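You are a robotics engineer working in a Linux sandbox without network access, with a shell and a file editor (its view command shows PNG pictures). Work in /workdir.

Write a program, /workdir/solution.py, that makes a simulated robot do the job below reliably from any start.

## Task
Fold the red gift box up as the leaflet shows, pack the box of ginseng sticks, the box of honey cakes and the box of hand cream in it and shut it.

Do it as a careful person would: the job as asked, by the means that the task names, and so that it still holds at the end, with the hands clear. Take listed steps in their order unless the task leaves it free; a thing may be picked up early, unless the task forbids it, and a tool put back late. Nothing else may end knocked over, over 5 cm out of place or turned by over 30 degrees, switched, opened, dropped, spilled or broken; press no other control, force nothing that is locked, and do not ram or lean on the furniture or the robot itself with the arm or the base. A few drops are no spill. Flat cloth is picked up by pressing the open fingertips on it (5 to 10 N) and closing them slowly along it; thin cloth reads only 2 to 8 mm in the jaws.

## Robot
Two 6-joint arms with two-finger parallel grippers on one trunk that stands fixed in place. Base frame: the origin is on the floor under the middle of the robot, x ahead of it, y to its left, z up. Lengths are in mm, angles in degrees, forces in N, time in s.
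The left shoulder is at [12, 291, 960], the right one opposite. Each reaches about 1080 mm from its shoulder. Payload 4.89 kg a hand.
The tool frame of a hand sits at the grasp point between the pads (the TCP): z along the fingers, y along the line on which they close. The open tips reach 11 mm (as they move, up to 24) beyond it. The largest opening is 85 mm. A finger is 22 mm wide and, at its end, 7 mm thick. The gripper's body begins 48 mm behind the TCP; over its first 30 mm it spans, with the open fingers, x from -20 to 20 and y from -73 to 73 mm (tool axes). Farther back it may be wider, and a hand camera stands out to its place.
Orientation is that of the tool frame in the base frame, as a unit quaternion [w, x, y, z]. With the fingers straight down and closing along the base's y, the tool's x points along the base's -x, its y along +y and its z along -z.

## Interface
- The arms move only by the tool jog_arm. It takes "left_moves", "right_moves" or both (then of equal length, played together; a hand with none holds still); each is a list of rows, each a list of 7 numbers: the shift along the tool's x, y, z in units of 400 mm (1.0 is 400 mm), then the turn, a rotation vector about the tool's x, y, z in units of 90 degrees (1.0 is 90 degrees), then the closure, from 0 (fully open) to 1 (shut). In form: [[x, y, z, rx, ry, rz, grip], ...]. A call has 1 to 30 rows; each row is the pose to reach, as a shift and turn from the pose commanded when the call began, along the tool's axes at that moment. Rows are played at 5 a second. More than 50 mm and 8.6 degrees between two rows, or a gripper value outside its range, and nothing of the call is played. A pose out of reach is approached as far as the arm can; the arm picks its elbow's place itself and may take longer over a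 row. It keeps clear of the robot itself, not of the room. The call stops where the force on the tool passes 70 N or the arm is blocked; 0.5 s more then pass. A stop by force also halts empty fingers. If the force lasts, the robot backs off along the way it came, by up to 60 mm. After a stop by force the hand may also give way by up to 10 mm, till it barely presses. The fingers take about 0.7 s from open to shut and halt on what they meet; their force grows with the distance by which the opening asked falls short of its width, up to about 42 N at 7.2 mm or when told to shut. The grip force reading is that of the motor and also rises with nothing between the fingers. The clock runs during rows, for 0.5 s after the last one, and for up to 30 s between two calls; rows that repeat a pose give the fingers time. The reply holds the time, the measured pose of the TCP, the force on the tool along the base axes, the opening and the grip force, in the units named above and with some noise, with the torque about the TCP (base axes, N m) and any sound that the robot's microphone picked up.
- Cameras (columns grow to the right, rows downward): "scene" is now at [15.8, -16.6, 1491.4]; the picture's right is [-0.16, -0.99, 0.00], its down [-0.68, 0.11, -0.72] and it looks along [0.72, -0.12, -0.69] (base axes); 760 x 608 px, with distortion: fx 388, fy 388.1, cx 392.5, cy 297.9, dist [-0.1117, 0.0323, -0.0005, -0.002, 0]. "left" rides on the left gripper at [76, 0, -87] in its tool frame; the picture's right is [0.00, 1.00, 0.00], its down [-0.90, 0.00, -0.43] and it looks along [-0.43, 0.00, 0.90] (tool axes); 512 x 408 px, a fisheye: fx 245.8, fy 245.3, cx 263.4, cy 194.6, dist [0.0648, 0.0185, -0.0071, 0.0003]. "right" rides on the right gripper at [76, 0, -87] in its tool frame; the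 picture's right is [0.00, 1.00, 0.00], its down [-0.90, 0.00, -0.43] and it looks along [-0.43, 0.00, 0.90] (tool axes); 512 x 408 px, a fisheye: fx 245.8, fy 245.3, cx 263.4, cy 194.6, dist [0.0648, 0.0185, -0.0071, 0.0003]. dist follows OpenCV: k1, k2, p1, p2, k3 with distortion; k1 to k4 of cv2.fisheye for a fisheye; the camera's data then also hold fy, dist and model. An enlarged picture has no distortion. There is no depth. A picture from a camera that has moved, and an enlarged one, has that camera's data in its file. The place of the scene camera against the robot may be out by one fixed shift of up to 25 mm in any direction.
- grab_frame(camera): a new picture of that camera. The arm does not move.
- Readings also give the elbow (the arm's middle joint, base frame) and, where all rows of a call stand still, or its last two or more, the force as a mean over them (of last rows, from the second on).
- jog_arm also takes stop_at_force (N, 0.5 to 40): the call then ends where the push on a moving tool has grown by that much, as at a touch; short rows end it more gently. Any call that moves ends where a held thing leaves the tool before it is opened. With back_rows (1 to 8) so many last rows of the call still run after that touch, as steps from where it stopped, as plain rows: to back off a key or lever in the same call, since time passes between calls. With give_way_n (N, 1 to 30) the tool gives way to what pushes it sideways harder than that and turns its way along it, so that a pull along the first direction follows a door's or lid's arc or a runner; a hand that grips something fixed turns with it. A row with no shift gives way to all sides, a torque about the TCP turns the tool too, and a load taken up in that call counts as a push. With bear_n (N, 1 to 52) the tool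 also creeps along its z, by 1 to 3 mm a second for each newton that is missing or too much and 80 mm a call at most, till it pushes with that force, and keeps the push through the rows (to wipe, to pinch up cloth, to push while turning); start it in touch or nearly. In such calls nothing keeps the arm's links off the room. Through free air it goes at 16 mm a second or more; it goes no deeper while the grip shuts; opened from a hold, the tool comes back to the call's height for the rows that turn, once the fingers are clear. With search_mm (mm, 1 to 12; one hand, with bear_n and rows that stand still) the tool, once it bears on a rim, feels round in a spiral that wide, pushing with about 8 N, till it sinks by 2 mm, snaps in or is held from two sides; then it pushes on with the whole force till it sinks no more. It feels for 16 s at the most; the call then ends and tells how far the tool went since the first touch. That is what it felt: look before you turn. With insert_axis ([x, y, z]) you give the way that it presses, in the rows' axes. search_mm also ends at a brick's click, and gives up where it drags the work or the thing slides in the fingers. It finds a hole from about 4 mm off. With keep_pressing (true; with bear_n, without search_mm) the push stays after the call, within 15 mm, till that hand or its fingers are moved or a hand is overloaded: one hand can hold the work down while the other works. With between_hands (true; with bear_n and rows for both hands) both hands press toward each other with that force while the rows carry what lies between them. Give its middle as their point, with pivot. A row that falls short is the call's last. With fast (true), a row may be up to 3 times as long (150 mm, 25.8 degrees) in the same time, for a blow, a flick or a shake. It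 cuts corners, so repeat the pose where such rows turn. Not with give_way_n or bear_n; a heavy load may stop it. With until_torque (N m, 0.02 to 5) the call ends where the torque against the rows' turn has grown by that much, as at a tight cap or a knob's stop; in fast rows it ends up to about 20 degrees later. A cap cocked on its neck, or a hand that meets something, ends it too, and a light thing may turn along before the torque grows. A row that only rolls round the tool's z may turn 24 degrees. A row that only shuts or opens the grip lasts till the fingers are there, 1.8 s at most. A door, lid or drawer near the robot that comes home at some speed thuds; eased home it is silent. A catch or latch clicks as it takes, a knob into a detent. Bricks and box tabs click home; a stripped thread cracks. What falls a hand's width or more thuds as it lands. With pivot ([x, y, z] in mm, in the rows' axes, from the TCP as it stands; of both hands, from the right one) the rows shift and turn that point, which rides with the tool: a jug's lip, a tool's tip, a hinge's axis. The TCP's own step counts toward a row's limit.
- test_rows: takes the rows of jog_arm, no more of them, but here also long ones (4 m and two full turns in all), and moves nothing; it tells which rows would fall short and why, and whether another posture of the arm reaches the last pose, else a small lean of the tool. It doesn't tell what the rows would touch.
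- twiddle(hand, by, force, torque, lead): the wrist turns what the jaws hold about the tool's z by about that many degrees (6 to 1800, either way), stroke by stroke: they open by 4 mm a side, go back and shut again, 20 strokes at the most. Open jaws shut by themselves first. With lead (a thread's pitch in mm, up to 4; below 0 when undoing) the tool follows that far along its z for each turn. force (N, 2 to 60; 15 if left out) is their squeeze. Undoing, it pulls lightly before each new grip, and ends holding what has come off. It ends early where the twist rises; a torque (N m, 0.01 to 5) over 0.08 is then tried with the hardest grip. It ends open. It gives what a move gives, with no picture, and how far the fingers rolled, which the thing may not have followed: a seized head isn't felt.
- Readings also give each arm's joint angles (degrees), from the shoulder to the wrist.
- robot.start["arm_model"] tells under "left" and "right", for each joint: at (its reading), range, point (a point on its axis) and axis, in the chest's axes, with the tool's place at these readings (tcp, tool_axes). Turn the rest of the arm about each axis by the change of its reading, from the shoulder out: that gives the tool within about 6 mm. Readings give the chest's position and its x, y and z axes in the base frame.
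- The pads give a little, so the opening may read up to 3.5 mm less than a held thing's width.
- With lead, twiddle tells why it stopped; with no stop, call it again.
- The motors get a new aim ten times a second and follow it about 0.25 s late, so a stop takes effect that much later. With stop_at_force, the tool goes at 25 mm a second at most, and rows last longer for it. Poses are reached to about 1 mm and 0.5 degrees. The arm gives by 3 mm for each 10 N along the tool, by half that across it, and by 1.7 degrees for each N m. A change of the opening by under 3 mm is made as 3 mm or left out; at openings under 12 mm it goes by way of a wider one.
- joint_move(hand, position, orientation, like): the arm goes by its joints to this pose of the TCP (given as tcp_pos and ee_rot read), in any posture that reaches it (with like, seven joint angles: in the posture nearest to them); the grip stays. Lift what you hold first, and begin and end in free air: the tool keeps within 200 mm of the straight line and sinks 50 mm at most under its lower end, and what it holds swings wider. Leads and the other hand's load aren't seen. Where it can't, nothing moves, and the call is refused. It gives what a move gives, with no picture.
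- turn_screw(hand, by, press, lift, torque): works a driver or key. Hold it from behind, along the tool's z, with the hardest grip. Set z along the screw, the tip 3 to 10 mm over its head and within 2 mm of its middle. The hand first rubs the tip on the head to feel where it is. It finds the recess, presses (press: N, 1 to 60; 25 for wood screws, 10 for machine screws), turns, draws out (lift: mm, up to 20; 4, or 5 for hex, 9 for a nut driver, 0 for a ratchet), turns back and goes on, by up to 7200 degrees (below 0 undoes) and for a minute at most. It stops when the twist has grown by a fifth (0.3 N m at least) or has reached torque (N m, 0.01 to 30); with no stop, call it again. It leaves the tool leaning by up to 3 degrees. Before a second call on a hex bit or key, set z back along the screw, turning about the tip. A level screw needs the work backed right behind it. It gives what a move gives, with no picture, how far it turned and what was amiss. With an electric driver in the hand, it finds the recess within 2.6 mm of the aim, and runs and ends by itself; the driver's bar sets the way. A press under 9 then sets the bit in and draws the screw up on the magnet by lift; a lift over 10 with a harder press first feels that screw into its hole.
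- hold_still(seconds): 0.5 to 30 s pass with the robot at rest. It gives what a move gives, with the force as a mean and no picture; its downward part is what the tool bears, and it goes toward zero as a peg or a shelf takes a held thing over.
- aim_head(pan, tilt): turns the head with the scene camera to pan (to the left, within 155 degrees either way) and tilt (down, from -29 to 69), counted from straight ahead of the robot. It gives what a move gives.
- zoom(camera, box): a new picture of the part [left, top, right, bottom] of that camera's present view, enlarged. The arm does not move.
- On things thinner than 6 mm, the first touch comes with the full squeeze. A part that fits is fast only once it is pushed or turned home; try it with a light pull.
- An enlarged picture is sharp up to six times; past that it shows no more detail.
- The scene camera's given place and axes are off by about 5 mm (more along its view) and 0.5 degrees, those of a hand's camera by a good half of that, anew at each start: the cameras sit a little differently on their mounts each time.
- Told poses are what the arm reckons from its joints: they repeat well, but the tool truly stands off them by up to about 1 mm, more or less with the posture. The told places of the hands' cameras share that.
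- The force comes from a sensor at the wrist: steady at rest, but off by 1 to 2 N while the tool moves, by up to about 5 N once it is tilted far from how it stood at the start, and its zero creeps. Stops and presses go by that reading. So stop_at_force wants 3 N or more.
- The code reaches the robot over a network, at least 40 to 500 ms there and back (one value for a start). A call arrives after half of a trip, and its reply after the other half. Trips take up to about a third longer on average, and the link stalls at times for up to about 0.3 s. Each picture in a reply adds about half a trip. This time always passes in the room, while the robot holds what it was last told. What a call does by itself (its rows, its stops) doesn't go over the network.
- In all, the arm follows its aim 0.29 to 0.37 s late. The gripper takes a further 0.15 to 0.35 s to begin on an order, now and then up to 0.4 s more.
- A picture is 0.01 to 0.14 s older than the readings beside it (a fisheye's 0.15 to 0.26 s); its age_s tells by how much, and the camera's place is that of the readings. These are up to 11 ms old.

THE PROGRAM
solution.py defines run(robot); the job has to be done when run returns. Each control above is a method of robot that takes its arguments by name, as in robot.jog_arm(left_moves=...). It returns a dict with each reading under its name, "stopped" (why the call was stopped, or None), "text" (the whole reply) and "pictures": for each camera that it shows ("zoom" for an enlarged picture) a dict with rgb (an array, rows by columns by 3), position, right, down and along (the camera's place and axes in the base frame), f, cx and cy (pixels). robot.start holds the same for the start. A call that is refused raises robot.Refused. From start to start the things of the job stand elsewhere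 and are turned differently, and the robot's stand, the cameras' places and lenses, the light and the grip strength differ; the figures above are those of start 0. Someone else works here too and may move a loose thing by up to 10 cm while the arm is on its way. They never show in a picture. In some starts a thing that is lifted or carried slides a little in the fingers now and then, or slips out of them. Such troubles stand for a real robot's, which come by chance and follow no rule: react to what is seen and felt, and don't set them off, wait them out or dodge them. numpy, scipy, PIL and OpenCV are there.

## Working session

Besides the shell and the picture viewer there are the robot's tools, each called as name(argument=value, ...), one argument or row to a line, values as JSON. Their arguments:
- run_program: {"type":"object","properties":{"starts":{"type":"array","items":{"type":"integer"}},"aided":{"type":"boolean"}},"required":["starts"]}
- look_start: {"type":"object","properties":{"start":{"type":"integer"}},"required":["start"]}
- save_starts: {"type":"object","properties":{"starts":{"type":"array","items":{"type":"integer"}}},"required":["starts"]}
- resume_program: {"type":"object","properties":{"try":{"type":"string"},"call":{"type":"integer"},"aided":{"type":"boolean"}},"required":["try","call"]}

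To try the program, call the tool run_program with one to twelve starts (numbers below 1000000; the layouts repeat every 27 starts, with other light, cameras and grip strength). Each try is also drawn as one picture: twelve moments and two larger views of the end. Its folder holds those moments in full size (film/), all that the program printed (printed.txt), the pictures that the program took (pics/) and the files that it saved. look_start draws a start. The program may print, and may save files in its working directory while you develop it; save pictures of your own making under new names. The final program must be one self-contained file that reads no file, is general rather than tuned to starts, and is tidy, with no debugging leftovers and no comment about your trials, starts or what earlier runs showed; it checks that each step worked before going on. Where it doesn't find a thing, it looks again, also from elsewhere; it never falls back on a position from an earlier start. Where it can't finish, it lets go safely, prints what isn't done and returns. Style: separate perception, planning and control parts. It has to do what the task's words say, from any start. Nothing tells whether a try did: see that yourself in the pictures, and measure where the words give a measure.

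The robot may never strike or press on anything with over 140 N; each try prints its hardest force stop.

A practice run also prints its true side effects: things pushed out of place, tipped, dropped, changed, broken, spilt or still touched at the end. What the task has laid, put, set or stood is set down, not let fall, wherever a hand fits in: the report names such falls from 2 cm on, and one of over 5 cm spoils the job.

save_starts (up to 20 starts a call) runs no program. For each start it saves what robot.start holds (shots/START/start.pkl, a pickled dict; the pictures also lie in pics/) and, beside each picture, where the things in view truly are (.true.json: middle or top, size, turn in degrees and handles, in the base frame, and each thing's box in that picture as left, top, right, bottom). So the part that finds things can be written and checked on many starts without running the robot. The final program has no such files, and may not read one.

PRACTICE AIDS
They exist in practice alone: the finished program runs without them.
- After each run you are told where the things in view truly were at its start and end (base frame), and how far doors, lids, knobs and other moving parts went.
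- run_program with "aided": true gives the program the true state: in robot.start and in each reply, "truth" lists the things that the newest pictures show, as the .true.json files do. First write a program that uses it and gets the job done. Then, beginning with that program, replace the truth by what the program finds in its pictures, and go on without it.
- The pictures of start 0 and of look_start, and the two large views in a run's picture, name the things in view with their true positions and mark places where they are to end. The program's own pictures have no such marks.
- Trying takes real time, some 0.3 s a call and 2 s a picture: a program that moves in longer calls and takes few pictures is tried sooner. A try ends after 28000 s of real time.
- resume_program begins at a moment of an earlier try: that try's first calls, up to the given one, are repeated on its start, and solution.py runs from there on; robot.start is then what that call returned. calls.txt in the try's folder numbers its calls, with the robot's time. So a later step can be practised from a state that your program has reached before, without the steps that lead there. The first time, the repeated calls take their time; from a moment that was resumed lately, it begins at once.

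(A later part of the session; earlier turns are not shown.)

```bash
cd /workdir && ls -la --time-style=full-iso runs/037_*/ | head -40 && cut -c1-250 runs/037_start17/log.txt | head -150
```

```text
runs/037_start17/:
total 1940
drwxr-xr-x  4 agent agent    4096 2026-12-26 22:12:50.658190489 +0000 .
drwxr-xr-x 38 agent agent    4096 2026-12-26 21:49:57.050252176 +0000 ..
-rw-r--r--  1 agent agent    5510 1970-01-01 00:00:00.000000000 +0000 calls.txt
drwxr-xr-x  2 agent agent    4096 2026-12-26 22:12:50.618190491 +0000 film
-rw-r--r--  1 agent agent 1678048 1970-01-01 00:00:00.000000000 +0000 film.png
-rw-r--r--  1 agent agent   25530 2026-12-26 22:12:03.853512613 +0000 log.txt
-rw-r--r--  1 agent agent   30143 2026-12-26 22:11:45.870193399 +0000 looks.pkl
drwxr-xr-x  2 agent agent   12288 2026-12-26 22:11:45.627404888 +0000 pics
-rw-r--r--  1 agent agent    1136 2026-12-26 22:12:03.850192591 +0000 printed.txt
-rw-r--r--  1 agent agent   81055 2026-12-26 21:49:57.054920499 +0000 solution.py
-rw-r--r--  1 agent agent    6135 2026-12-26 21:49:58.139564018 +0000 state0.pkl
-rw-r--r--  1 agent agent    7851 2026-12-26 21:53:15.688901466 +0000 state1.pkl
-rw-r--r--  1 agent agent    8412 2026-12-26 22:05:49.528068944 +0000 state10.pkl
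-rw-r--r--  1 agent agent    8202 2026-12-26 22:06:46.660818718 +0000 state11.pkl
-rw-r--r--  1 agent agent    8165 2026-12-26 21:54:43.617213877 +0000 state2.pkl
-rw-r--r--  1 agent agent    8423 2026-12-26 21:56:11.297031542 +0000 state3.pkl
-rw-r--r--  1 agent agent    8351 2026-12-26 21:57:58.697920556 +0000 state4.pkl
-rw-r--r--  1 agent agent    8300 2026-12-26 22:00:10.340236365 +0000 state5.pkl
-rw-r--r--  1 agent agent    8122 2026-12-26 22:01:17.874498180 +0000 state6.pkl
-rw-r--r--  1 agent agent    8122 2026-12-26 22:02:24.529926458 +0000 state7.pkl
-rw-r--r--  1 agent agent    8351 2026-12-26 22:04:06.107967451 +0000 state8.pkl
-rw-r--r--  1 agent agent    8351 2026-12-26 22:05:04.316746227 +0000 state9.pkl

runs/037_start8/:
total 1976
drwxr-xr-x  4 agent agent    4096 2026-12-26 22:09:11.302200340 +0000 .
drwxr-xr-x 38 agent agent    4096 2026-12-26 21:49:57.050252176 +0000 ..
-rw-r--r--  1 agent agent    5281 1970-01-01 00:00:00.000000000 +0000 calls.txt
drwxr-xr-x  2 agent agent    4096 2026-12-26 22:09:11.282200341 +0000 film
-rw-r--r--  1 agent agent 1703498 1970-01-01 00:00:00.000000000 +0000 film.png
-rw-r--r--  1 agent agent   25789 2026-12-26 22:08:39.571463775 +0000 log.txt
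-rw-r--r--  1 agent agent   28170 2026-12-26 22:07:57.722203645 +0000 looks.pkl
drwxr-xr-x  2 agent agent   12288 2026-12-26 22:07:57.379362207 +0000 pics
-rw-r--r--  1 agent agent    1041 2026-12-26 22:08:39.566201766 +0000 printed.txt
-rw-r--r--  1 agent agent   81055 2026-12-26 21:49:56.489070599 +0000 solution.py
-rw-r--r--  1 agent agent    5847 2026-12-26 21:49:57.789434357 +0000 state0.pkl
-rw-r--r--  1 agent agent    8350 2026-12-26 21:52:39.723653843 +0000 state1.pkl
-rw-r--r--  1 agent agent    8410 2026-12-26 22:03:39.146215257 +0000 state10.pkl
== STEP 0 after call 0 t=0.0 real=0: slide the blank to the workplace
#2 slide:7 l[-168.4  -83.1  163. ] F[-0.2 -0.4  0.1] g0 r[168.2  83.3 163.2] F[ 0.  -0.6  0.5] g0 |  BOX[10.4  2.9  1. ]y1t0 ginse[297.9 169.2  12. ]y20t0 honey[267.2 256.   12. ]y20t0 hand [235.2 342.1  12. ]y20t0 
  LOOK#4 0.2s [ 702.3 -174.4  725.8] -71.5 moved[10.6  2.2] sup[(136, 0), (114, 1)]  ERR[ 0.2 -0.8  0.8] y-0.5 
#5 slide:7 l[-168.1  -83.3   44.5] F[ 0.4 -0.1 -0.2] g0 r[168.6  84.   44.8] F[0.5 0.  1. ] g0 |  
  LOOK#7 0.2s [ 702.8 -174.1  725.9] -71.3 moved[-0.2  0.6] sup[(92, 0), (77, 0)]  ERR[ 0.  -0.2  0.9] y-0.3 
#8 land:3 l[-167.9  -83.2    6.9] F[ 0.2 -0.6 -0.2] g0 r[168.7  84.    6.8] F[-0.   0.2  0.2] g0 |  
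#9 land:7 l[-167.6  -83.1    2.1] F[0.2 0.2 0.3] g0 r[168.9  83.8   2.3] F[-0.  -0.1  0.6] g0 |  
#10 land:7 l[-167.9  -83.1    0.2] F[ 0.4 -0.   0.2] g0 r[168.7  83.9   0.1] F[0.2 0.2 0.5] g0 |  
#11 land:7 l[-167.8  -83.1   -1.4] F[-0.3 -0.1  1. ] g0 r[168.7  83.9  -0.4] F[ 0.1 -0.9  2.9] g0 |  
#12 land:7 l[-167.8  -83.2   -1.4] F[-0.1  0.1  1.2] g0 r[168.7  83.9  -0.4] F[-0.  -1.   3.1] g0 |  
#13 slide:15 l[-157.4  -72.7   -1.3] F[-2.2 -1.3  2.9] g0 r[158.   73.1  -0.5] F[1.4 0.6 1.7] g0 |  
#14 slide:18 l[-212.5  -90.4   -1.3] F[2.6 0.2 3.8] g0 r[102.   54.6  -0.7] F[2.4 0.  3.5] g0 |  BOX[-55.4 -13.8   1.1]y-1t0 
#15 slide:18 l[-268.7 -108.3   -1.2] F[-0.2 -1.  -0.5] g0 r[46.6 36.8 -0.6] F[ 2.6 -0.2  2.8] g0 |  BOX[-110.8  -31.     1.1]y-2t0 
#16 slide:18 l[-324.  -126.3   -1.3] F[2.1 0.  2.7] g0 r[-9.7 18.9 -0.4] F[2.8 0.3 2.8] g0 |  BOX[-166.9  -50.1    1.1]y-1t0 
#17 slide:18 l[-375.3 -133.6   -1.3] F[ 2.2 -2.1  2.5] g0 r[-56.9   3.   -0.6] F[2.3 1.4 3.4] g0 |  BOX[-214.   -64.7    1.1]y-2t0 
#18 slide:18 l[-424.   -66.9   -1.3] F[ 0.3 -0.9  1.3] g0 r[-82.8 -15.1  -0.7] F[-0.2 -0.8  1.5] g0 |  BOX[-253.8  -41.8    1.1]y-17t0 stopped in row 10 (left hand): the force on the tool passed its limit at 70 N (the readings are from after the
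!! Could not slide the blank to the workplace: stopped in row 10 (left hand): the force on the tool passed its limit at 70 N (the readings are from after the stop); the commanded pose is now the measured one
#19 withdraw:4 l[-424.5  -66.4  150.4] F[ 0.3  0.2 -0.6] g0 r[-81.7 -14.5  -0.6] F[ 0.5 -0.2  0.1] g0 |  
#20 watch:1 l[-527.1   11.8  162. ] F[-0.3 -1.5 -0.4] g51 r[-82.2 -14.4  -0.4] F[0.1 0.1 0.3] g0 |  
#21 withdraw:4 l[-528.2   12.1  164.6] F[ 0.  -1.5  0. ] g51 r[-81.9 -15.2 150.5] F[ 0.1  0.2 -0.2] g0 |  
#22 watch:1 l[-528.2   12.2  164.5] F[-0.2 -1.8 -1. ] g51 r[ -17.2 -160.4  162. ] F[-1.4 -0.3  0.4] g50 |  
#24 slide:7 l[-168.   -83.2  152.9] F[ 0.3  0.1 -0.2] g0 r[169.9  83.8 153.3] F[ 0.4 -0.2  0.2] g0 |  
  LOOK#26 0.2s [581.8  53.3 726. ] -87.8 moved[7.  8.6] sup[(184, 0), (120, 2)]  ERR[-0.3 -0.2  1. ] y0.2 
#27 slide:7 l[-168.5  -84.1   45. ] F[-0.2 -0.5  0.4] g0 r[169.1  84.2  44.9] F[ 0.6 -0.   0.4] g0 |  
  LOOK#29 0.2s [582.2  53.2 725.8] -87.6 moved[0.2 0.4] sup[(104, 0), (93, 0)]  ERR[-0.2  0.2  0.8] y0.4 
#30 land:3 l[-167.7  -83.2    7.1] F[-0.1  0.1  0. ] g0 r[168.7  83.9   7.6] F[-0.1  0.4  0.5] g0 |  
#31 land:7 l[-168.   -83.2    2. ] F[ 0.3 -0.1  0.2] g0 r[168.7  83.9   2. ] F[ 0.4 -0.1  0.3] g0 |  
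#32 land:7 l[-167.8  -83.     0.3] F[-0.  -0.2 -0.1] g0 r[168.8  83.8   0.5] F[0.3 0.2 0.1] g0 |  
#33 land:7 l[-167.9  -83.1   -1.1] F[ 0.1 -0.1  2. ] g0 r[169.1  84.   -0.4] F[ 0.5 -0.3  2.8] g0 |  
#34 slide:15 l[-156.9  -72.7   -1.1] F[-1.8 -1.6  2.5] g0 r[158.2  73.6  -0.4] F[1.2 1.  2.7] g0 |  
#35 slide:18 l[-166.6  -63.1   -1.2] F[ 0.2 -2.3  2.2] g0 r[154.1  69.9  -0.4] F[2.3 1.1 3.4] g0 |  BOX[-3.7  3.   1.2]y-1t0 
#36 slide:23 l[-161.7  -77.6    1.5] F[ 0.6 -0.3 -0.4] g0 r[162.3  77.8   1.3] F[ 0.2 -0.1 -0.1] g0 |  
#37 slide:24 l[-162.   -77.7   59.4] F[ 0.1 -0.  -0.3] g0 r[162.3  77.9  60.4] F[ 0.1  0.2 -0.1] g0 |  
#40 place_blank:4 l[-130.3   90.3  157. ] F[ 0.1 -0.1 -0.2] g85 r[130.4  89.9 157. ] F[ 0.5 -0.  -0.2] g85 |  
  LOOK#42 0.2s [584.5  57.7 724.1] -89.2 moved[ 2.3 -0.5] sup[(272, 0), (130, 42)]  ERR[-0.7 -0.5 -0.9] y-0.2 
#45 place_blank:9 l[-277.5  -35.6  174.5] F[ 1.  -1.5 -0.4] g50 |  
  CAL [586.1  57.3 725. ] -89.5 ERR[-0.2  1.1  0. ] y-0.5 scene[3.23, -3.7, 14.44, -0.28, -0.37, -0.25] left[3.01, 1.81, -0.88, -0.18, 0.12, 0.01] right[-0.62, -1.39, 5.77, 0.31, -0.07, -0.07]
== STEP 1 after call 48 t=80.3 real=198: crease the front wall
#49 come_over:3 l[ 15.6  16.9 120.4] F[-0.1 -0.5 -0.8] g85 |  
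  LOOK#52 0.2s [586.2  57.4 725. ] -89.4 moved[-0.1  0.1] sup[(210, 0), (305, 0), (271, 0)]  ERR[-0.3  1.2  0. ] y-0.4 
#53 press:3 l[14.4 20.6 19.2] F[-0.2 -0.2  0.1] g85 |  
#54 press:6 l[13.5 20.4  9.8] F[-3.8 -3.8 11.7] g86 |  
#55 press:6 l[12.4 19.9  7.9] F[-5.6 -3.6 19.5] g87 |  
#56 press:6 l[ 9.6 19.7  6.4] F[-6.7 -3.2 23.7] g86 |  
#57 press:6 l[ 7.3 19.5  5.3] F[-7.3 -4.7 26.2] g86 |  
  LOOK#60 0.3s [586.8  56.2 725. ] -89.4 moved[1.1 0.5] sup[(107, 0), (257, 0), (291, 0)]  ERR[-0.2  0.8  0. ] y-0.4 
#61 bear_on_edge:3 l[ 6.  19.1  5.1] F[-7.6 -4.6 25.5] g85 r[  26.9 -124.2  104.6] F[ 0.6 -0.3 -0.3] g36 |  
#62 land:3 l[ 6.  19.1  5.1] F[-8.  -4.5 25.9] g85 r[  26.8 -123.5    7.1] F[ 0.2 -0.2  0.5] g36 |  
#63 land:7 l[ 6.  19.2  5.1] F[-7.9 -4.1 25.4] g85 r[  26.6 -123.6    3.1] F[ 1.2 -1.   3.6] g36 |  
#64 bear_on_edge:7 l[ 6.  20.   4.8] F[-7.6 -1.5 23.9] g85 r[  27.2 -114.1    2.7] F[  1.7 -10.    4.3] g38 |  
#65 bear_on_edge:7 l[ 6.2 21.   4.5] F[-8.3  1.6 21.7] g85 r[  27.6 -111.9    2.4] F[  3.7 -12.5   5.6] g39 |  BOX[2.2 2.2 1. ]y0t0 
#66 bear_on_edge:7 l[ 6.2 21.1  4.5] F[-8.   2.2 21.2] g85 r[  27.6 -111.5    2.3] F[  4.2 -14.3   6. ] g39 |  
#67 crease_front:9 l[ 6.3 21.5  3.9] F[-7.3  5.5 19. ] g85 r[ 28.4 -94.8  47.3] F[  6.5 -13.1   5.2] g39 | F=37 
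#68 watch:1 l[ 6.4 20.7  3.5] F[-7.3  2.9 19.2] g84 | F=16 
  LOOK#71 0.7s [590.8  53.  725. ] -89.3 moved[3.2 4.1] sup[(77, 0), (246, 0), (245, 0)] F=15 ERR[-0.   0.8  0. ] y-0.3 
== STEP 2 after call 71 t=125.7 real=286: raise the lid end
#72 raise_back:7 l[ 3.3 16.2  3.4] F[-6.7  1.9 19.6] g84 r[171.1 196.3 127. ] F[-1.7 -1.5  0.5] g50 |  
#73 lift_off:3 l[ 6.4 12.9  9.3] F[ 0.4 -0.5  1.2] g86 r[171.4 196.7 126.6] F[-2.1 -1.7  0.5] g50 |  
#74 lift_off:4 l[ 6.1 12.7 80. ] F[-0.  -0.4 -0.7] g85 r[171.5 196.7 126.6] F[-2.  -1.5  0.4] g50 |  
#75 hold:6 l[ -19.7 -112.5   88. ] F[ 0.4 -0.1  0.2] g60 r[171.5 196.8 126.5] F[-1.9 -1.8  0.9] g50 |  
#76 press:3 l[ -20.2 -112.     9.9] F[-0.1 -1.2  1.6] g60 r[171.7 197.  126.3] F[-2.2 -1.6  0.4] g50 | F=7 
#77 press:6 l[ -20.2 -112.5    2.4] F[-0.8 -1.8  4.7] g61 r[171.7 196.9 126.4] F[-1.9 -1.7  0.7] g50 |  BOX[-0.  -3.8  8. ]y0t7 
#78 press:6 l[ -20.1 -112.5    2. ] F[ 0.2 -3.5 11.8] g62 r[171.7 196.8 126.5] F[-2.  -1.8  0.7] g50 |  
#79 press:6 l[ -19.8 -112.5    2.1] F[-0.1 -0.8 10.9] g61 r[171.7 196.9 126.4] F[-1.7 -1.6  0.6] g50 |  
#80 raise_back:9 l[ -20.  -112.5    2. ] F[ 0.1 -0.9 11.8] g62 r[118.9 197.   27.1] F[-0.1 -1.   3.7] g50 |  
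#81 lift_off:3 l[ -20.5 -113.5   11.2] F[-0.1 -0.2 -0.6] g60 r[118.9 197.   27.1] F[-1.2 -1.   1.2] g50 | F=11 BOX[-0.  -3.8  6. ]y0t4 stopped in row 3 (left hand): the held thing left the tool; the commanded pose is now the measured one
#82 lift_off:3 l[ -20.5 -113.5   11.2] F[-0.4 -0.7 -0.6] g60 r[119.  197.   27.1] F[-2.  -1.6  1.1] g50 |  
#83 lift_off:4 l[ -20.5 -113.9   60. ] F[-0.1 -0.4 -0.4] g60 r[119.1 197.   27.1] F[-1.3 -1.6  0.5] g50 |  
#84 hold:6 l[ 6.1  2.7 52.6] F[ 0.5 -2.  -0.6] g85 r[119.1 197.   27.1] F[-1.4 -1.9  1.1] g50 |  
#85 press:3 l[ 4.6  0.2 23.1] F[ 0.9 -1.1  0.4] g85 r[119.  197.   27.1] F[-1.5 -1.5  1. ] g50 |  
#86 press:6 l[ 3.5  0.4 13.9] F[-2.8  0.4  9.9] g86 r[119.  196.9  27.1] F[-1.8 -1.3  0.5] g50 | B=4 rw=8 BOX[-1.  -3.8  1. ]y0t0 
#87 press:6 l[ 1.7  1.1 11.3] F[-4.5 -1.5 13.7] g87 r[119.1 196.9  27.2] F[-1.2 -1.5  0.2] g50 |  
#88 press:6 l[ 0.4  1.4 10.3] F[-5.4 -1.2 18.4] g86 r[119.1 196.9  27.2] F[-1.  -1.1  0.2] g50 |  
#89 press:6 l[-2.2  1.8  8.8] F[-6.8 -2.6 19.7] g86 r[119.1 196.8  27.2] F[-0.7 -1.1  0.1] g50 |  
#90 raise_back:11 l[-2.1  2.   8.5] F[-6.5 -1.8 19.4] g86 r[ 98.6  32.3 137.4] F[-2.6 -0.9  1.4] g50 | B=86 L=8 rw=4 
#91 raise_back:11 l[-2.1  2.   8.5] F[-6.5 -2.1 19.1] g86 r[100.3  10.9 120.8] F[-2.5 -1.   1.8] g50 | B=97 
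#92 raise_back:12 l[-2.   2.   8.5] F[-6.3 -1.5 18.9] g86 r[100.5  11.  120.3] F[-1.6 -0.5  1.4] g50 |  
#93 watch:1 l[-1.9  2.   8.3] F[-6.  -0.5 18.2] g86 | B=48 L=1 
  LOOK#96 1.3s [587.2  52.3 725. ] -88.9 moved[ 0.7 -3.6] sup[(78, 5), (212, 4), (195, 20)] B=48 ERR[-0.3  0.2  0. ] y0.1 
== STEP 3 after call 96 t=180.4 real=373: fold up the front wall
#97 lift_off:3 l[-0.3  4.2 14.8] F[ 1.6 -1.2  0.9] g86 |  
#98 lift_off:4 l[-0.8  4.  39.9] F[ 0.8 -1.3 -0.7] g85 |  
#99 hold:6 l[-49.9  28.4  45.3] F[ 0.2 -0.8 -0.6] g70 |  
#100 press:3 l[-49.7  28.6   8.9] F[-0.3 -0.6  0. ] g70 |  
#101 press:6 l[-49.7  28.8   1.7] F[-1.  -5.1 16.4] g72 |  
#102 press:6 l[-50.1  28.8   1. ] F[-0.5 -3.  21.8] g73 |  
#103 press:6 l[-50.2  28.8   0.7] F[-0.5 -1.  24.1] g74 |  
  LOOK#106 0.4s [587.4  52.2 725. ] -89.0 moved[0.1 0.2] sup[(71, 0), (208, 2), (204, 13)]  ERR[-0.2  0.4  0. ] y-0.0 
#107 fold_front:6 l[-50.5  28.6   0.6] F[-0.6 -0.5 23.7] g74 r[  60.5 -113.8   21.6] F[-1.7 -2.9  0.3] g31 | F=17 
#108 fold_front:7 l[-50.4  28.9   0.6] F[-0.5  0.2 23.8] g74 r[64.4 -4.4 56.2] F[-2.4 -3.5  1.7] g31 | F=133 
#109 fold_front:7 l[-50.4  28.9   0.9] F[-1.  -0.4 24.5] g73 r[64.2  7.5 42.5] F[ 0.  -9.6 11.4] g32 | F=149 lfe=-34 rfe=-34 
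#110 fold_front:8 l[-50.4  29.1   0.9] F[-0.8 -0.1 24.5] g73 r[64.4  8.6 40.6] F[-0.2 -6.3  8. ] g32 | lfe=-45 rfe=-45 
#111 watch:1 l[-50.4  29.1   0.8] F[-1.  -1.1 25.4] g74 r[258.4 -46.1 162.5] F[-1.  -0.9  0.2] g52 | F=90 lfe=-23 
#112 watch:1 l[-50.4  29.1   0.8] F[-1.  -0.9 25.3] g74 |  
  LOOK#115 0.9s [588.8  51.9 725. ] -88.5 moved[0.3 1.4] sup[(57, 1), (170, 2), (296, 13)] F=89 ERR[0.1 0.8 0. ] y-0.5 rfe+22
== STEP 4 after call 115 t=231.2 real=481: fold up the back wall
#116 lift_off:3 l[-51.4  25.1   4. ] F[-0.6 -0.7 -0.2] g72 r[261.7 -49.2 165.1] F[-1.4 -1.1 -0.1] g52 |  BOX[ 0.9 -1.9  1. ]y1t0 stopped in row 3 (left hand): the held thing left the tool; the commanded pose is now the measured one
#117 lift_off:3 l[-50.1  25.3   4.3] F[-0.5 -0.6 -0.3] g70 r[261.7 -49.2 165.1] F[-1.1 -1.   0.1] g52 |  
#118 lift_off:4 l[-50.3  25.1 130. ] F[-0.1 -0.7 -0.6] g70 r[261.7 -49.2 165.1] F[-1.  -0.9  0.3] g52 |  
#119 hold:6 l[-193.5    0.3  124.5] F[ 0.5 -1.3 -0.2] g85 r[261.7 -49.2 165.1] F[-1.  -0.9  0.4] g52 | rfe=-23 
#120 press:3 l[-194.6   -0.2   12. ] F[ 0.2 -1.7  0.6] g85 r[261.8 -49.3 165.2] F[-1.3 -1.5  0.3] g52 |  
#121 press:6 l[-194.4   -0.3    4.8] F[ 0.7 -5.1 18.5] g86 r[261.9 -49.5 165.3] F[-1.2 -1.4  0.2] g52 |  
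#122 press:6 l[-194.4   -0.3    4.7] F[ 0.8 -3.5 23.8] g86 r[261.9 -49.6 165.3] F[-1.1 -1.4  0.5] g52 |  
#123 press:6 l[-194.4   -0.4    4.6] F[ 0.7 -2.  28.4] g86 r[261.9 -49.6 165.4] F[-1.3 -1.4  0.5] g52 |  
  LOOK#126 0.3s [587.2  51.8 725. ] -88.1 moved[ 0.1 -1.6] sup[(51, 0), (202, 1), (339, 18)]  ERR[-0.8  0.2  0. ] y-0.1 
#127 fold_back:5 l[-194.5    2.6    4.5] F[ 1.9 -2.6 28. ] g86 r[125.7 168.3  68.7] F[-1.6 -1.5  0.4] g0 |  
#128 fold_back:6 l[-194.5    2.5    4.5] F[ 0.8 -2.3 27.9] g86 r[64.1 23.2 52. ] F[-0.  -0.6  2.4] g0 | B=134 
#129 fold_back:7 l[-194.9    2.3    4.1] F[-0.4 -3.4 28. ] g86 r[60.3 11.  40.7] F[ 9.3  8.1 17.9] g0 | B=146 lbe=-17 rbe=-17 
#130 fold_back:8 l[-194.9    2.3    4.1] F[-0.3 -3.9 28. ] g86 r[59.   8.4 36.3] F[ 5.   3.8 10.1] g0 | F=82 B=150 lbe=-35 rbe=-35 rw=2 
#131 watch:1 l[-194.9    2.4    4.1] F[ 1.  -3.2 26. ] g86 r[249.9 -20.4 159.6] F[-1.1 -1.2  0.3] g40 | B=88 lbe=-17 
#132 watch:1 l[-194.9    2.5    4.1] F[ 0.4 -3.9 26.8] g86 r[260.7 -50.3 163.9] F[-1.6 -0.5  0.6] g50 |  
  LOOK#135 0.9s [585.8  52.  725. ] -88.6 moved[-0.3 -1.3] sup[(51, 0), (229, 9), (388, 0)] B=89 ERR[0.  0.8 0. ] y0.4 rbe+18
== STEP 5 after call 135 t=283.8 real=612: turn in the right front ear
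#136 fold_ear:5 l[-194.7    2.3    4.1] F[ 1.4 -3.7 26.4] g86 r[ 132.8 -112.7   16.1] F[-1.9 -1.6  1.1] g0 |  
#137 fold_ear:6 l[-194.8    2.4    4.1] F[ 0.3 -3.4 26.5] g86 r[ 70.5 -31.6  16. ] F[-0.6 -0.7  0.5] g0 | rfe=144 rbe=-17 
#138 fold_ear:7 l[-194.8    2.4    4.1] F[ 0.3 -3.3 26.2] g86 r[ 70.  -31.7  15.5] F[-1.2 -0.8  1.3] g0 |  
#139 watch:1 l[-194.8    2.4    4.1] F[ 0.3 -3.8 26.2] g86 |  
  LOOK#142 0.8s [586.6  52.1 725. ] -88.4 moved[-0.2  0.8] sup[(50, 1), (228, 6), (368, 0)] rfe=83 ERR[-0.1  0.6  0. ] y-0.4 rfe-62 RESCUED
== STEP 6 after call 142 t=308.6 real=680: turn in the right back ear
#143 fold_ear:5 l[-194.7    4.2    4.1] F[ 0.4 -3.  26.4] g86 r[132.5 114.8  17.1] F[-1.8 -1.5  0.7] g0 |  
#144 fold_ear:6 l[-194.7    4.2    4.1] F[ 0.3 -3.3 26.3] g86 r[69.9 33.3 16.5] F[-1.4 -3.   1.3] g0 | B=79 rfe=86 rbe=148 
#145 fold_ear:7 l[-194.7    4.2    4. ] F[ 0.4 -3.4 26.1] g86 r[70.  33.5 16.2] F[-1.4 -2.8  1. ] g0 |  
#146 watch:1 l[-194.7    4.2    4. ] F[ 0.8 -2.8 25.4] g86 r[260.2 -48.8 162.4] F[-1.6 -1.2  0.6] g50 |  
  LOOK#149 0.9s [586.8  52.5 725. ] -88.4 moved[-0.4  0.8] sup[(49, 0), (232, 2), (343, 1)] rbe=87 ERR[-0.4  0.8  0. ] y-0.4 rfe+60 rbe-60 RESCUED
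== STEP 7 after call 149 t=333.2 real=746: turn in the left front ear
#150 lift_off:3 l[-194.6    2.8    7.5] F[ 0.3 -1.3 -0.3] g85 r[261.8 -48.9 165. ] F[-1.4 -1.   0.1] g50 |  
#151 lift_off:4 l[-194.7    2.7  130.2] F[ 0.2 -1.4 -0.7] g85 r[261.7 -48.9 165. ] F[-1.6 -0.8  1. ] g50 |  
#152 watch:1 l[-284.5  -31.5  172.9] F[ 0.3 -1.3 -0.6] g50 r[261.8 -48.9 165. ] F[-1.4 -0.7  0.6] g50 | rbe=87 
#153 come_over:3 l[-279.7  -31.8  164.1] F[ 0.5 -1.6 -0.1] g50 r[ 93.   -1.1 128.8] F[-0.3  0.   0.3] g54 |  
  LOOK#156 0.3s [586.7  52.5 725. ] -88.3 moved[-0.5  0.7] sup[(158, 29), (175, 4), (327, 13)]  ERR[-0.5  0.7  0. ] y-0.3 rbe+60
#157 press:3 r[93.9 -0.4  9.8] F[-0.  -0.3  0.1] g54 |  
#158 press:6 r[91.7 -0.3  3.3] F[-2.2 -1.7 14.8] g56 |  
#159 press:6 r[91.2 -0.1  2.7] F[-1.2 -4.4 25.7] g57 |  
#160 press:6 r[90.9 -0.   2.6] F[ 0.3  0.2 26.8] g58 |  
  LOOK#163 0.4s [586.9  52.4 725. ] -88.4 moved[0.1 0.2] sup[(156, 27), (62, 18), (288, 9)]  ERR[-0.4  0.9  0. ] y-0.4 rbe+61
#164 fold_ear:5 l[-130.7 -112.7   17.1] F[ 0.1 -2.3 -0.5] g0 r[90.9 -0.2  2.5] F[ 0.4  0.1 26.8] g58 |  
#165 fold_ear:6 l[-67.6 -32.6  16.5] F[-1.4 -1.2  0.1] g0 r[90.9 -0.3  2.5] F[ 0.1  0.3 26.7] g58 | lfe=146 
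#166 fold_ear:7 l[-67.6 -32.7  16.4] F[-1.5 -1.3 -0.4] g0 r[90.8 -0.3  2.5] F[ 0.1 -0.  26.7] g58 |  
#167 watch:1 r[90.9 -0.3  2.6] F[-0.1  0.4 26.8] g58 | lfe=86 
  LOOK#170 0.6s [586.7  52.3 725. ] -88.3 moved[ 0.  -0.2] sup[(153, 23), (61, 19), (271, 8)] lfe=81 ERR[-0.3  0.7  0. ] y-0.3 lfe-5 rbe+61
== STEP 8 after call 170 t=381.1 real=848: turn in the left back ear
#171 fold_ear:5 l[-130.6  112.6   16.3] F[-0.2 -2.  -0.8] g0 r[90.8 -0.2  2.5] F[-0.3  0.2 27.1] g58 |  
#172 fold_ear:6 l[-68.1  32.7  16.6] F[-1.5 -2.8 -0.9] g0 r[90.8 -0.2  2.5] F[-0.2  0.3 26.5] g58 | lbe=148 
#173 fold_ear:7 l[-68.2  32.2  16.1] F[-0.4 -3.1 -0.7] g0 r[90.8 -0.2  2.5] F[-0.1  0.  26.7] g58 |  
#174 watch:1 r[90.7 -0.2  2.5] F[ 0.3  0.3 27. ] g58 | lbe=86 
  LOOK#177 0.8s [586.8  52.1 725. ] -88.3 moved[0.2 0.1] sup[(171, 24), (50, 18), (240, 9)] lbe=86 ERR[-0.1  0.8  0. ] y-0.3 lfe-4 rbe+60
== STEP 9 after call 177 t=405.7 real=906: set the front and back walls upright
#178 square_walls:6 l[-82.8  68.   51.9] F[-0.1  1.7 -1.4] g0 r[90.5 -0.4  2.5] F[-0.4  0.  27.1] g58 | B=92 
#179 square_walls:7 l[-170.5   84.9   74.3] F[ 0.4 -2.3 -1.1] g0 r[90.5 -0.4  2.5] F[ 0.5 -0.3 26.4] g58 | B=90 
#180 square_walls:6 l[-80.5 -68.9  49.5] F[-0.4 -6.9 -1.6] g0 r[90.8 -0.   2.6] F[ 0.   0.3 26.7] g58 | F=92 
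```

```bash
cd /workdir; sed -n '150,260p' runs/037_start17/log.txt | cut -c1-330
```

```text
#180 square_walls:6 l[-80.5 -68.9  49.5] F[-0.4 -6.9 -1.6] g0 r[90.8 -0.   2.6] F[ 0.   0.3 26.7] g58 | F=92 
#181 square_walls:7 l[-170.3  -85.7   73.9] F[ 0.6 -2.2 -1.1] g0 r[90.7 -0.   2.5] F[ 0.1  0.6 27. ] g58 |  
#182 watch:1 r[90.7 -0.   2.5] F[-0.1  0.8 26.7] g58 |  
  LOOK#185 0.6s [587.6  52.6 725. ] -88.8 moved[-0.4  0.8] sup[(198, 12), (63, 7), (228, 1)] F=90 ERR[-0.6  0.6  0. ] y0.2 rbe+60
== STEP 10 after call 185 t=425.4 real=951: raise the left outer wall
#186 bear_on_edge:3 l[-244.4   -0.4  103.8] F[-0.  -0.8  0.2] g36 r[91.2 -0.1  2.5] F[-0.7  0.3 26.7] g57 |  
#187 land:3 l[-244.4    0.2    6.7] F[-0.  -0.4  0.1] g36 r[91.2 -0.1  2.5] F[ 0.1 -0.3 27.5] g58 |  
#188 land:7 l[-243.8   -0.     2.5] F[-0.7 -1.2  2.5] g36 r[91.2 -0.1  2.5] F[ 0.1  0.6 26.9] g58 |  
#189 bear_on_edge:7 l[-233.5    0.     2.4] F[-2.1 -0.7  2.3] g37 r[91.2 -0.1  2.5] F[-0.1  0.2 27. ] g58 |  
#190 bear_on_edge:7 l[-232.2   -0.     2.3] F[-9.9 -0.9  2. ] g38 r[91.2 -0.1  2.5] F[ 0.   0.3 26.9] g58 |  
#191 lift_side:5 l[-215.4   -1.3   62.9] F[-1.2 -2.7 -1.7] g36 r[91.3 -0.1  2.5] F[ 0.2  0.2 26.6] g58 | lo=12 ls=8 li=13 
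#192 lift_side:6 l[-199.6   -1.6   54.8] F[-1.2 -1.7 -0.9] g36 r[91.3 -0.2  2.5] F[ 0.5  0.3 27.3] g58 |  
#193 lift_side:7 l[-60.7  -0.8 133.2] F[-1.5 -1.9  0. ] g36 r[91.4 -0.2  2.5] F[ 0.   0.1 26.8] g58 | F=89 lo=90 
#194 watch:1 r[91.4 -0.2  2.5] F[ 0.1  0.1 26.6] g58 | ls=2 li=7 
  LOOK#197 0.7s [587.6  52.6 725. ] -88.8 moved[-0. -0.] sup[(126, 12), (59, 6), (228, 1)] lo=44 ERR[-1.6  0.6  0. ] y0.2 lo-46 rbe+60 RESCUED
== STEP 11 after call 197 t=450.9 real=1009: lock the left inner wall
#198 tuck_side:8 l[-114.3    2.   100.6] F[-0.9 -1.1 -0.6] g70 r[89.8  0.8  2.5] F[ 0.3  0.2 27.4] g58 | lo=60 
#199 tuck_side:9 l[-72.1   2.   91.3] F[-2.9 -6.5 43.9] g68 r[89.9  0.8  2.6] F[-0.1  1.6 25.6] g57 | lfe=89 lbe=89 lo=86 ls=8 li=11 
#200 tuck_side:10 l[-76.3   2.5  87.6] F[-0.6 -4.9  9.3] g61 r[89.8  1.3  4.1] F[ 1.2 -3.3  5.6] g54 | li=14 stopped in row 8 (left hand): the force on the tool passed its limit at 74 N (the readings are from after the 
!! Could not lock the left inner wall: stopped in row 8 (left hand): the force on the tool passed its limit at 74 N (the readings are from after the stop); the commanded pose is now the measured one
#201 withdraw:4 l[-87.6  -1.6 146.9] F[-0.2 -1.6 -0.5] g10 r[90.5  2.2  3.2] F[ 1.  -1.   5.3] g56 | ls=4 li=6 BOX[10.   0.8  1. ]y0t0 
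#202 watch:1 r[90.5  2.2  3.6] F[ 1.7 -1.1  6. ] g54 | lfe=86 
#203 lift_off:3 r[89.8  1.7 15.4] F[ 0.3 -0.  -0.1] g55 |  
#204 lift_off:4 r[ 89.6   0.7 140.6] F[-0.1 -0.5 -0.4] g55 |  
#205 watch:1 r[259.9 -42.8 177.1] F[-1.5 -1.2 -0.1] g49 | lo=45 
#206 come_over:3 r[ 91.4   1.6 140.2] F[ 0.3 -0.3 -0.4] g52 |  
  LOOK#209 0.3s [589.2  42.8 725. ] -89.2 moved[8.2 2.1] sup[(124, 8), (68, 9), (201, 6)]  ERR[-1.8  1.3  0. ] y-0.2 lo+46
#210 come_over:3 l[-287.2  -39.   165. ] F[ 0.2 -1.6 -0.5] g50 r[ 91.9   1.6 140.8] F[ 0.2 -0.3  0. ] g52 |  
  LOOK#213 0.3s [589.2  42.6 725. ] -89.1 moved[ 0.2 -0. ] sup[(120, 7), (72, 2), (203, 18)]  ERR[-1.6  1.3  0. ] y-0.1 lo+47
#214 press:3 l[-287.3  -38.8  165. ] F[ 0.1 -1.5 -0.5] g50 r[92.8  3.2 22. ] F[ 0.1 -0.2  0.1] g55 | lbe=86 
#215 press:6 l[-287.4  -38.8  165. ] F[ 0.2 -1.3 -0.1] g50 r[92.6  3.2  7.7] F[ 0.1 -0.4 -0.1] g55 |  
#216 press:6 l[-287.4  -39.1  165.1] F[ 0.2 -1.5 -0.6] g50 r[90.2  3.1  3.6] F[-2.8 -3.5 10.9] g56 |  
#217 press:6 l[-287.4  -39.2  165.2] F[ 0.1 -1.6 -0.2] g50 r[89.8  3.1  2.8] F[-1.6 -3.5 21.7] g57 |  
#218 press:6 l[-287.4  -39.3  165.3] F[ 0.2 -1.7 -0.2] g50 r[89.5  3.2  2.4] F[-0.7 -2.1 26.4] g58 |  
  LOOK#221 0.3s [589.3  42.8 725. ] -89.2 moved[-0.1  0.1] sup[(140, 10), (45, 3), (169, 12)]  ERR[-1.7  1.3  0. ] y-0.2 lo+49
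#222 tuck_side:8 l[-114.2    2.8  100.3] F[-0.6 -1.5 -0.2] g70 r[89.4  3.4  2.7] F[-0.3 -1.5 26.4] g58 | lo=59 
#223 tuck_side:9 l[-71.8   2.1  91.7] F[-4.3 -7.5 42.8] g68 r[89.6  3.4  2.8] F[-0.7 -0.1 25.1] g58 | lfe=89 lbe=89 lo=84 ls=11 
#224 tuck_side:10 l[-93.7  -0.7  32.8] F[ 2.2 -3.5  9.1] g26 r[92.6  3.3  1.8] F[ 7.  -1.9 25.6] g59 | lfe=86 lbe=86 lo=-3 ls=160 li=-5 rfe=97 BOX[15.7 -1.5  3. ]y0t1 
#225 tuck_side:14 l[-94.1  -0.2  26.7] F[ 1.7 -3.2  8. ] g26 r[92.4  3.4  1.7] F[ 6.7 -1.4 25.4] g59 | rbe=90 
#226 tuck_side:15 l[-94.1  -0.2  26.9] F[ 1.4 -2.9  8.3] g26 r[92.3  3.4  1.7] F[ 6.5 -1.7 25.2] g59 |  
#227 tuck_side:16 l[-94.9   0.5  22.6] F[-0.8 -1.1  0.7] g41 r[92.6  3.4  1.8] F[ 7.  -1.8 25.8] g58 | lo=0 ls=155 
#228 tuck_side:18 l[-94.9  -0.1  85.3] F[ 0.1 -0.1 -0.1] g0 r[92.5  3.4  1.8] F[ 6.4 -1.8 25.7] g58 | lo=19 ls=94 li=-8 
#229 tuck_side:19 l[-94.4   0.1  67.1] F[ 0.1 -0.4  0.1] g0 r[92.4  3.4  1.9] F[ 6.3 -1.6 25.6] g58 |  
#230 watch:1 l[-285.3  -39.9  163.1] F[ 0.4 -1.6 -0.4] g50 r[92.2  3.5  1.9] F[ 7.2 -1.8 25.7] g58 |  
  LOOK#233 0.7s [589.5  29.2 725. ] -89.0 moved[13.5  0.1] sup[(110, 30), (55, 2), (175, 18)] lo=32 ERR[-1.2  1.6  0. ] y-0.0 lo+13 li+98 rfe-8 RESCUED
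!! Could not lock the left inner wall: the left outer panel is folded by only 19 degrees
#234 lift_off:3 l[-301.9  -36.5  165.6] F[ 0.5 -1.4 -0.3] g50 r[75.6  2.4  6.7] F[ 0.4 -0.1  0.6] g48 | rfe=92 BOX[-2. -1.  1.]y0t0 stopped in row 3 (right hand): the held thing left the tool; the commanded pose is now the measured one
#235 lift_off:3 l[-302.   -36.6  165.7] F[ 0.5 -1.2 -0.3] g50 r[73.8  2.4  3.3] F[-1.1  7.9 22.1] g56 | rbe=87 
#236 lift_off:4 l[-302.   -36.3  165.5] F[ 0.5 -0.9 -0.1] g50 r[75.4 -2.7 77.7] F[-0.2 -0.3  0.2] g53 | rfe=86 stopped in row 3 (right hand): the held thing left the tool; the commanded pose is now the measured one
#237 lift_off:4 l[-302.   -36.4  165.5] F[ 0.5 -1.1 -0.6] g50 r[ 75.8  -3.3 129.9] F[ 0.1 -0.6  0. ] g53 |  
#238 watch:1 l[-301.7  -36.3  165.6] F[ 0.1 -1.1 -0.3] g50 r[237.7 -46.8 166. ] F[-1.4 -1.2  0.1] g50 |  
#239 come_over:3 l[-302.3  -36.5  165.5] F[-0.1 -1.5 -0.5] g50 r[ 92.   -2.5 129.9] F[ 0.5 -0.3 -0.2] g53 |  
  LOOK#242 0.3s [586.2  31.1 725. ] -89.2 moved[-3.2 -1.8] sup[(137, 3), (112, 3), (232, 11)]  ERR[-1.1  1.2  0. ] y-0.2 rfe+9
#243 come_over:3 l[-298.7  -35.9  165.6] F[-0.2 -1.5 -0.5] g50 r[ 92.2  -1.7 130.3] F[0.7 0.2 0.3] g53 |  
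  LOOK#246 0.4s [586.1  31.1 725. ] -89.2 moved[ 0.1 -0. ] sup[(132, 2), (111, 1), (229, 11)]  ERR[-1.1  1.2  0. ] y-0.2 rfe+9
#247 press:3 l[-298.8  -35.7  165.5] F[-0.  -1.8 -0.8] g50 r[92.1 -2.1 11.2] F[ 0.4 -0.2  0.2] g53 |  
#248 press:6 l[-298.8  -36.   165.7] F[ 0.2 -1.5  0. ] g50 r[90.5 -2.3  3.5] F[-2.9 -3.1 12.8] g55 |  
#249 press:6 l[-298.7  -36.1  165.8] F[-0.1 -1.7 -0.6] g50 r[89.7 -2.4  2.5] F[-1.1 -2.6 23. ] g57 |  
#250 press:6 l[-298.7  -36.2  165.8] F[-0.1 -1.5 -0.5] g50 r[89.6 -2.4  2.5] F[ 0.1 -1.3 26.4] g57 |  
  LOOK#253 0.3s [586.4  31.2 725. ] -89.3 moved[-0.1  0.2] sup[(131, 3), (48, 4), (197, 16)]  ERR[-1.2  1.4  0. ] y-0.3 rfe+9
#254 tuck_side:8 l[-287.5    5.3   18.6] F[ 1.5 -2.4  1.7] g72 r[89.4 -2.   4. ] F[ 0.1 -2.2  3.2] g53 |  stopped in row 7 (left hand): the force on the tool passed its limit at 70 N (the readings are from after the 
!! Could not lock the left inner wall: stopped in row 7 (left hand): the force on the tool passed its limit at 70 N (the readings are from after the stop); the commanded pose is now the measured one
#255 withdraw:4 l[-326.1    1.8  149.4] F[-0.  -1.7 -1. ] g71 r[88.5 -1.3  4.2] F[-1.1 -1.6  6.7] g55 |  
#256 watch:1 l[-302.7  -37.1  169.5] F[ 0.1 -1.6 -0.7] g50 r[88.5 -1.3  4.2] F[-1.2 -1.7  6.6] g55 |  
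#257 lift_off:3 l[-300.2  -37.   165.3] F[ 0.1 -1.5 -0.5] g50 r[90.  -1.2 15.6] F[-0.2 -0.5  0.1] g54 |  
#258 lift_off:4 l[-300.2  -37.   165.2] F[-0.2 -1.4 -0.6] g50 r[ 89.5  -1.9 143. ] F[ 0.4 -0.1 -0.5] g54 |  
#259 watch:1 l[-299.8  -36.8  165. ] F[ 0.1 -1.6 -0.5] g50 r[240.  -42.2 179. ] F[-1.2 -1.5  0. ] g51 |  
#260 come_over:3 l[-300.1  -36.9  165. ] F[-0.1 -1.7 -0.3] g50 r[ 90.8   0.2 142.4] F[ 0.2 -0.2  0.3] g54 |  
  LOOK#263 0.4s [587.2  31.2 725. ] -89.2 moved[0.  0.8] sup[(134, 0), (120, 4), (232, 13)]  ERR[-1.2  1.2  0. ] y-0.2 rfe+9
#264 press:3 l[-300.1  -37.3  165. ] F[-0.  -1.6 -0.1] g50 r[91.2  0.5 24.2] F[-0.2 -0.5  0.5] g54 |  
#265 press:6 l[-300.1  -37.3  165. ] F[ 0.2 -1.6 -0.2] g50 r[91.3  0.3  9.3] F[ 0.2 -0.2  0.3] g54 |  
#266 press:6 l[-300.1  -37.4  165. ] F[ 0.2 -1.5 -0.1] g50 r[90.1  0.4  3.8] F[-0.9 -1.3  7.8] g55 |  
#267 press:6 l[-300.1  -37.6  165.2] F[-0.  -1.2 -0.3] g50 r[89.2  0.8  2.9] F[ 0.2 -2.3 20.5] g56 |  
#268 press:6 l[-300.2  -37.7  165.3] F[-0.  -1.6 -0.2] g50 r[88.9  0.7  2.5] F[-1.7 -3.7 27.2] g57 |  
  LOOK#271 0.3s [587.3  31.1 725. ] -89.3 moved[0.1 0.1] sup[(135, 2), (45, 5), (198, 8)]  ERR[-1.1  1.3  0. ] y-0.3 rfe+9
#272 tuck_side:8 l[-276.1    4.4   13.6] F[ 3.1 -3.5  4.8] g74 r[88.8  0.7  4.2] F[ 0.1 -2.9  5.6] g53 |  stopped in row 8 (left hand): the force on the tool passed its limit at 70 N (the readings are from after the 
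!! Could not lock the left inner wall: stopped in row 8 (left hand): the force on the tool passed its limit at 70 N (the readings are from after the stop); the commanded pose is now the measured one
#273 withdraw:4 l[-314.7    0.3  149.2] F[-0.1 -1.9 -1.2] g70 r[87.5  1.7  4.4] F[-2.2 -1.4  5.9] g55 |  
#274 watch:1 l[-302.2  -38.2  169.4] F[-0.2 -1.2  0. ] g50 r[87.7  1.8  4.4] F[-1.8 -1.   6.2] g55 |  
#275 lift_off:3 l[-299.6  -37.9  165.2] F[-0.4 -1.5  0. ] g50 r[89.3  1.5 15.6] F[-0.  -0.2 -0.2] g54 |  
#276 lift_off:4 l[-299.5  -38.   165.2] F[-0.3 -1.3 -0.2] g50 r[ 90.2   0.2 153.9] F[ 0.3 -0.9 -0.3] g54 |  
#277 watch:1 l[-299.6  -38.   165.3] F[-0.1 -1.3 -0.4] g50 r[239.1 -41.5 189.4] F[-1.7 -0.8  0.7] g51 |  
!! Not done: lock the left inner wall; raise the right outer wall; lock the right inner wall; pack the box of ginseng sticks; pack the box of honey cakes; pack the box of hand cream; turn in the right wing; turn in the left wing; crease the flap; shut the lid
== END call 277 real=1326
```

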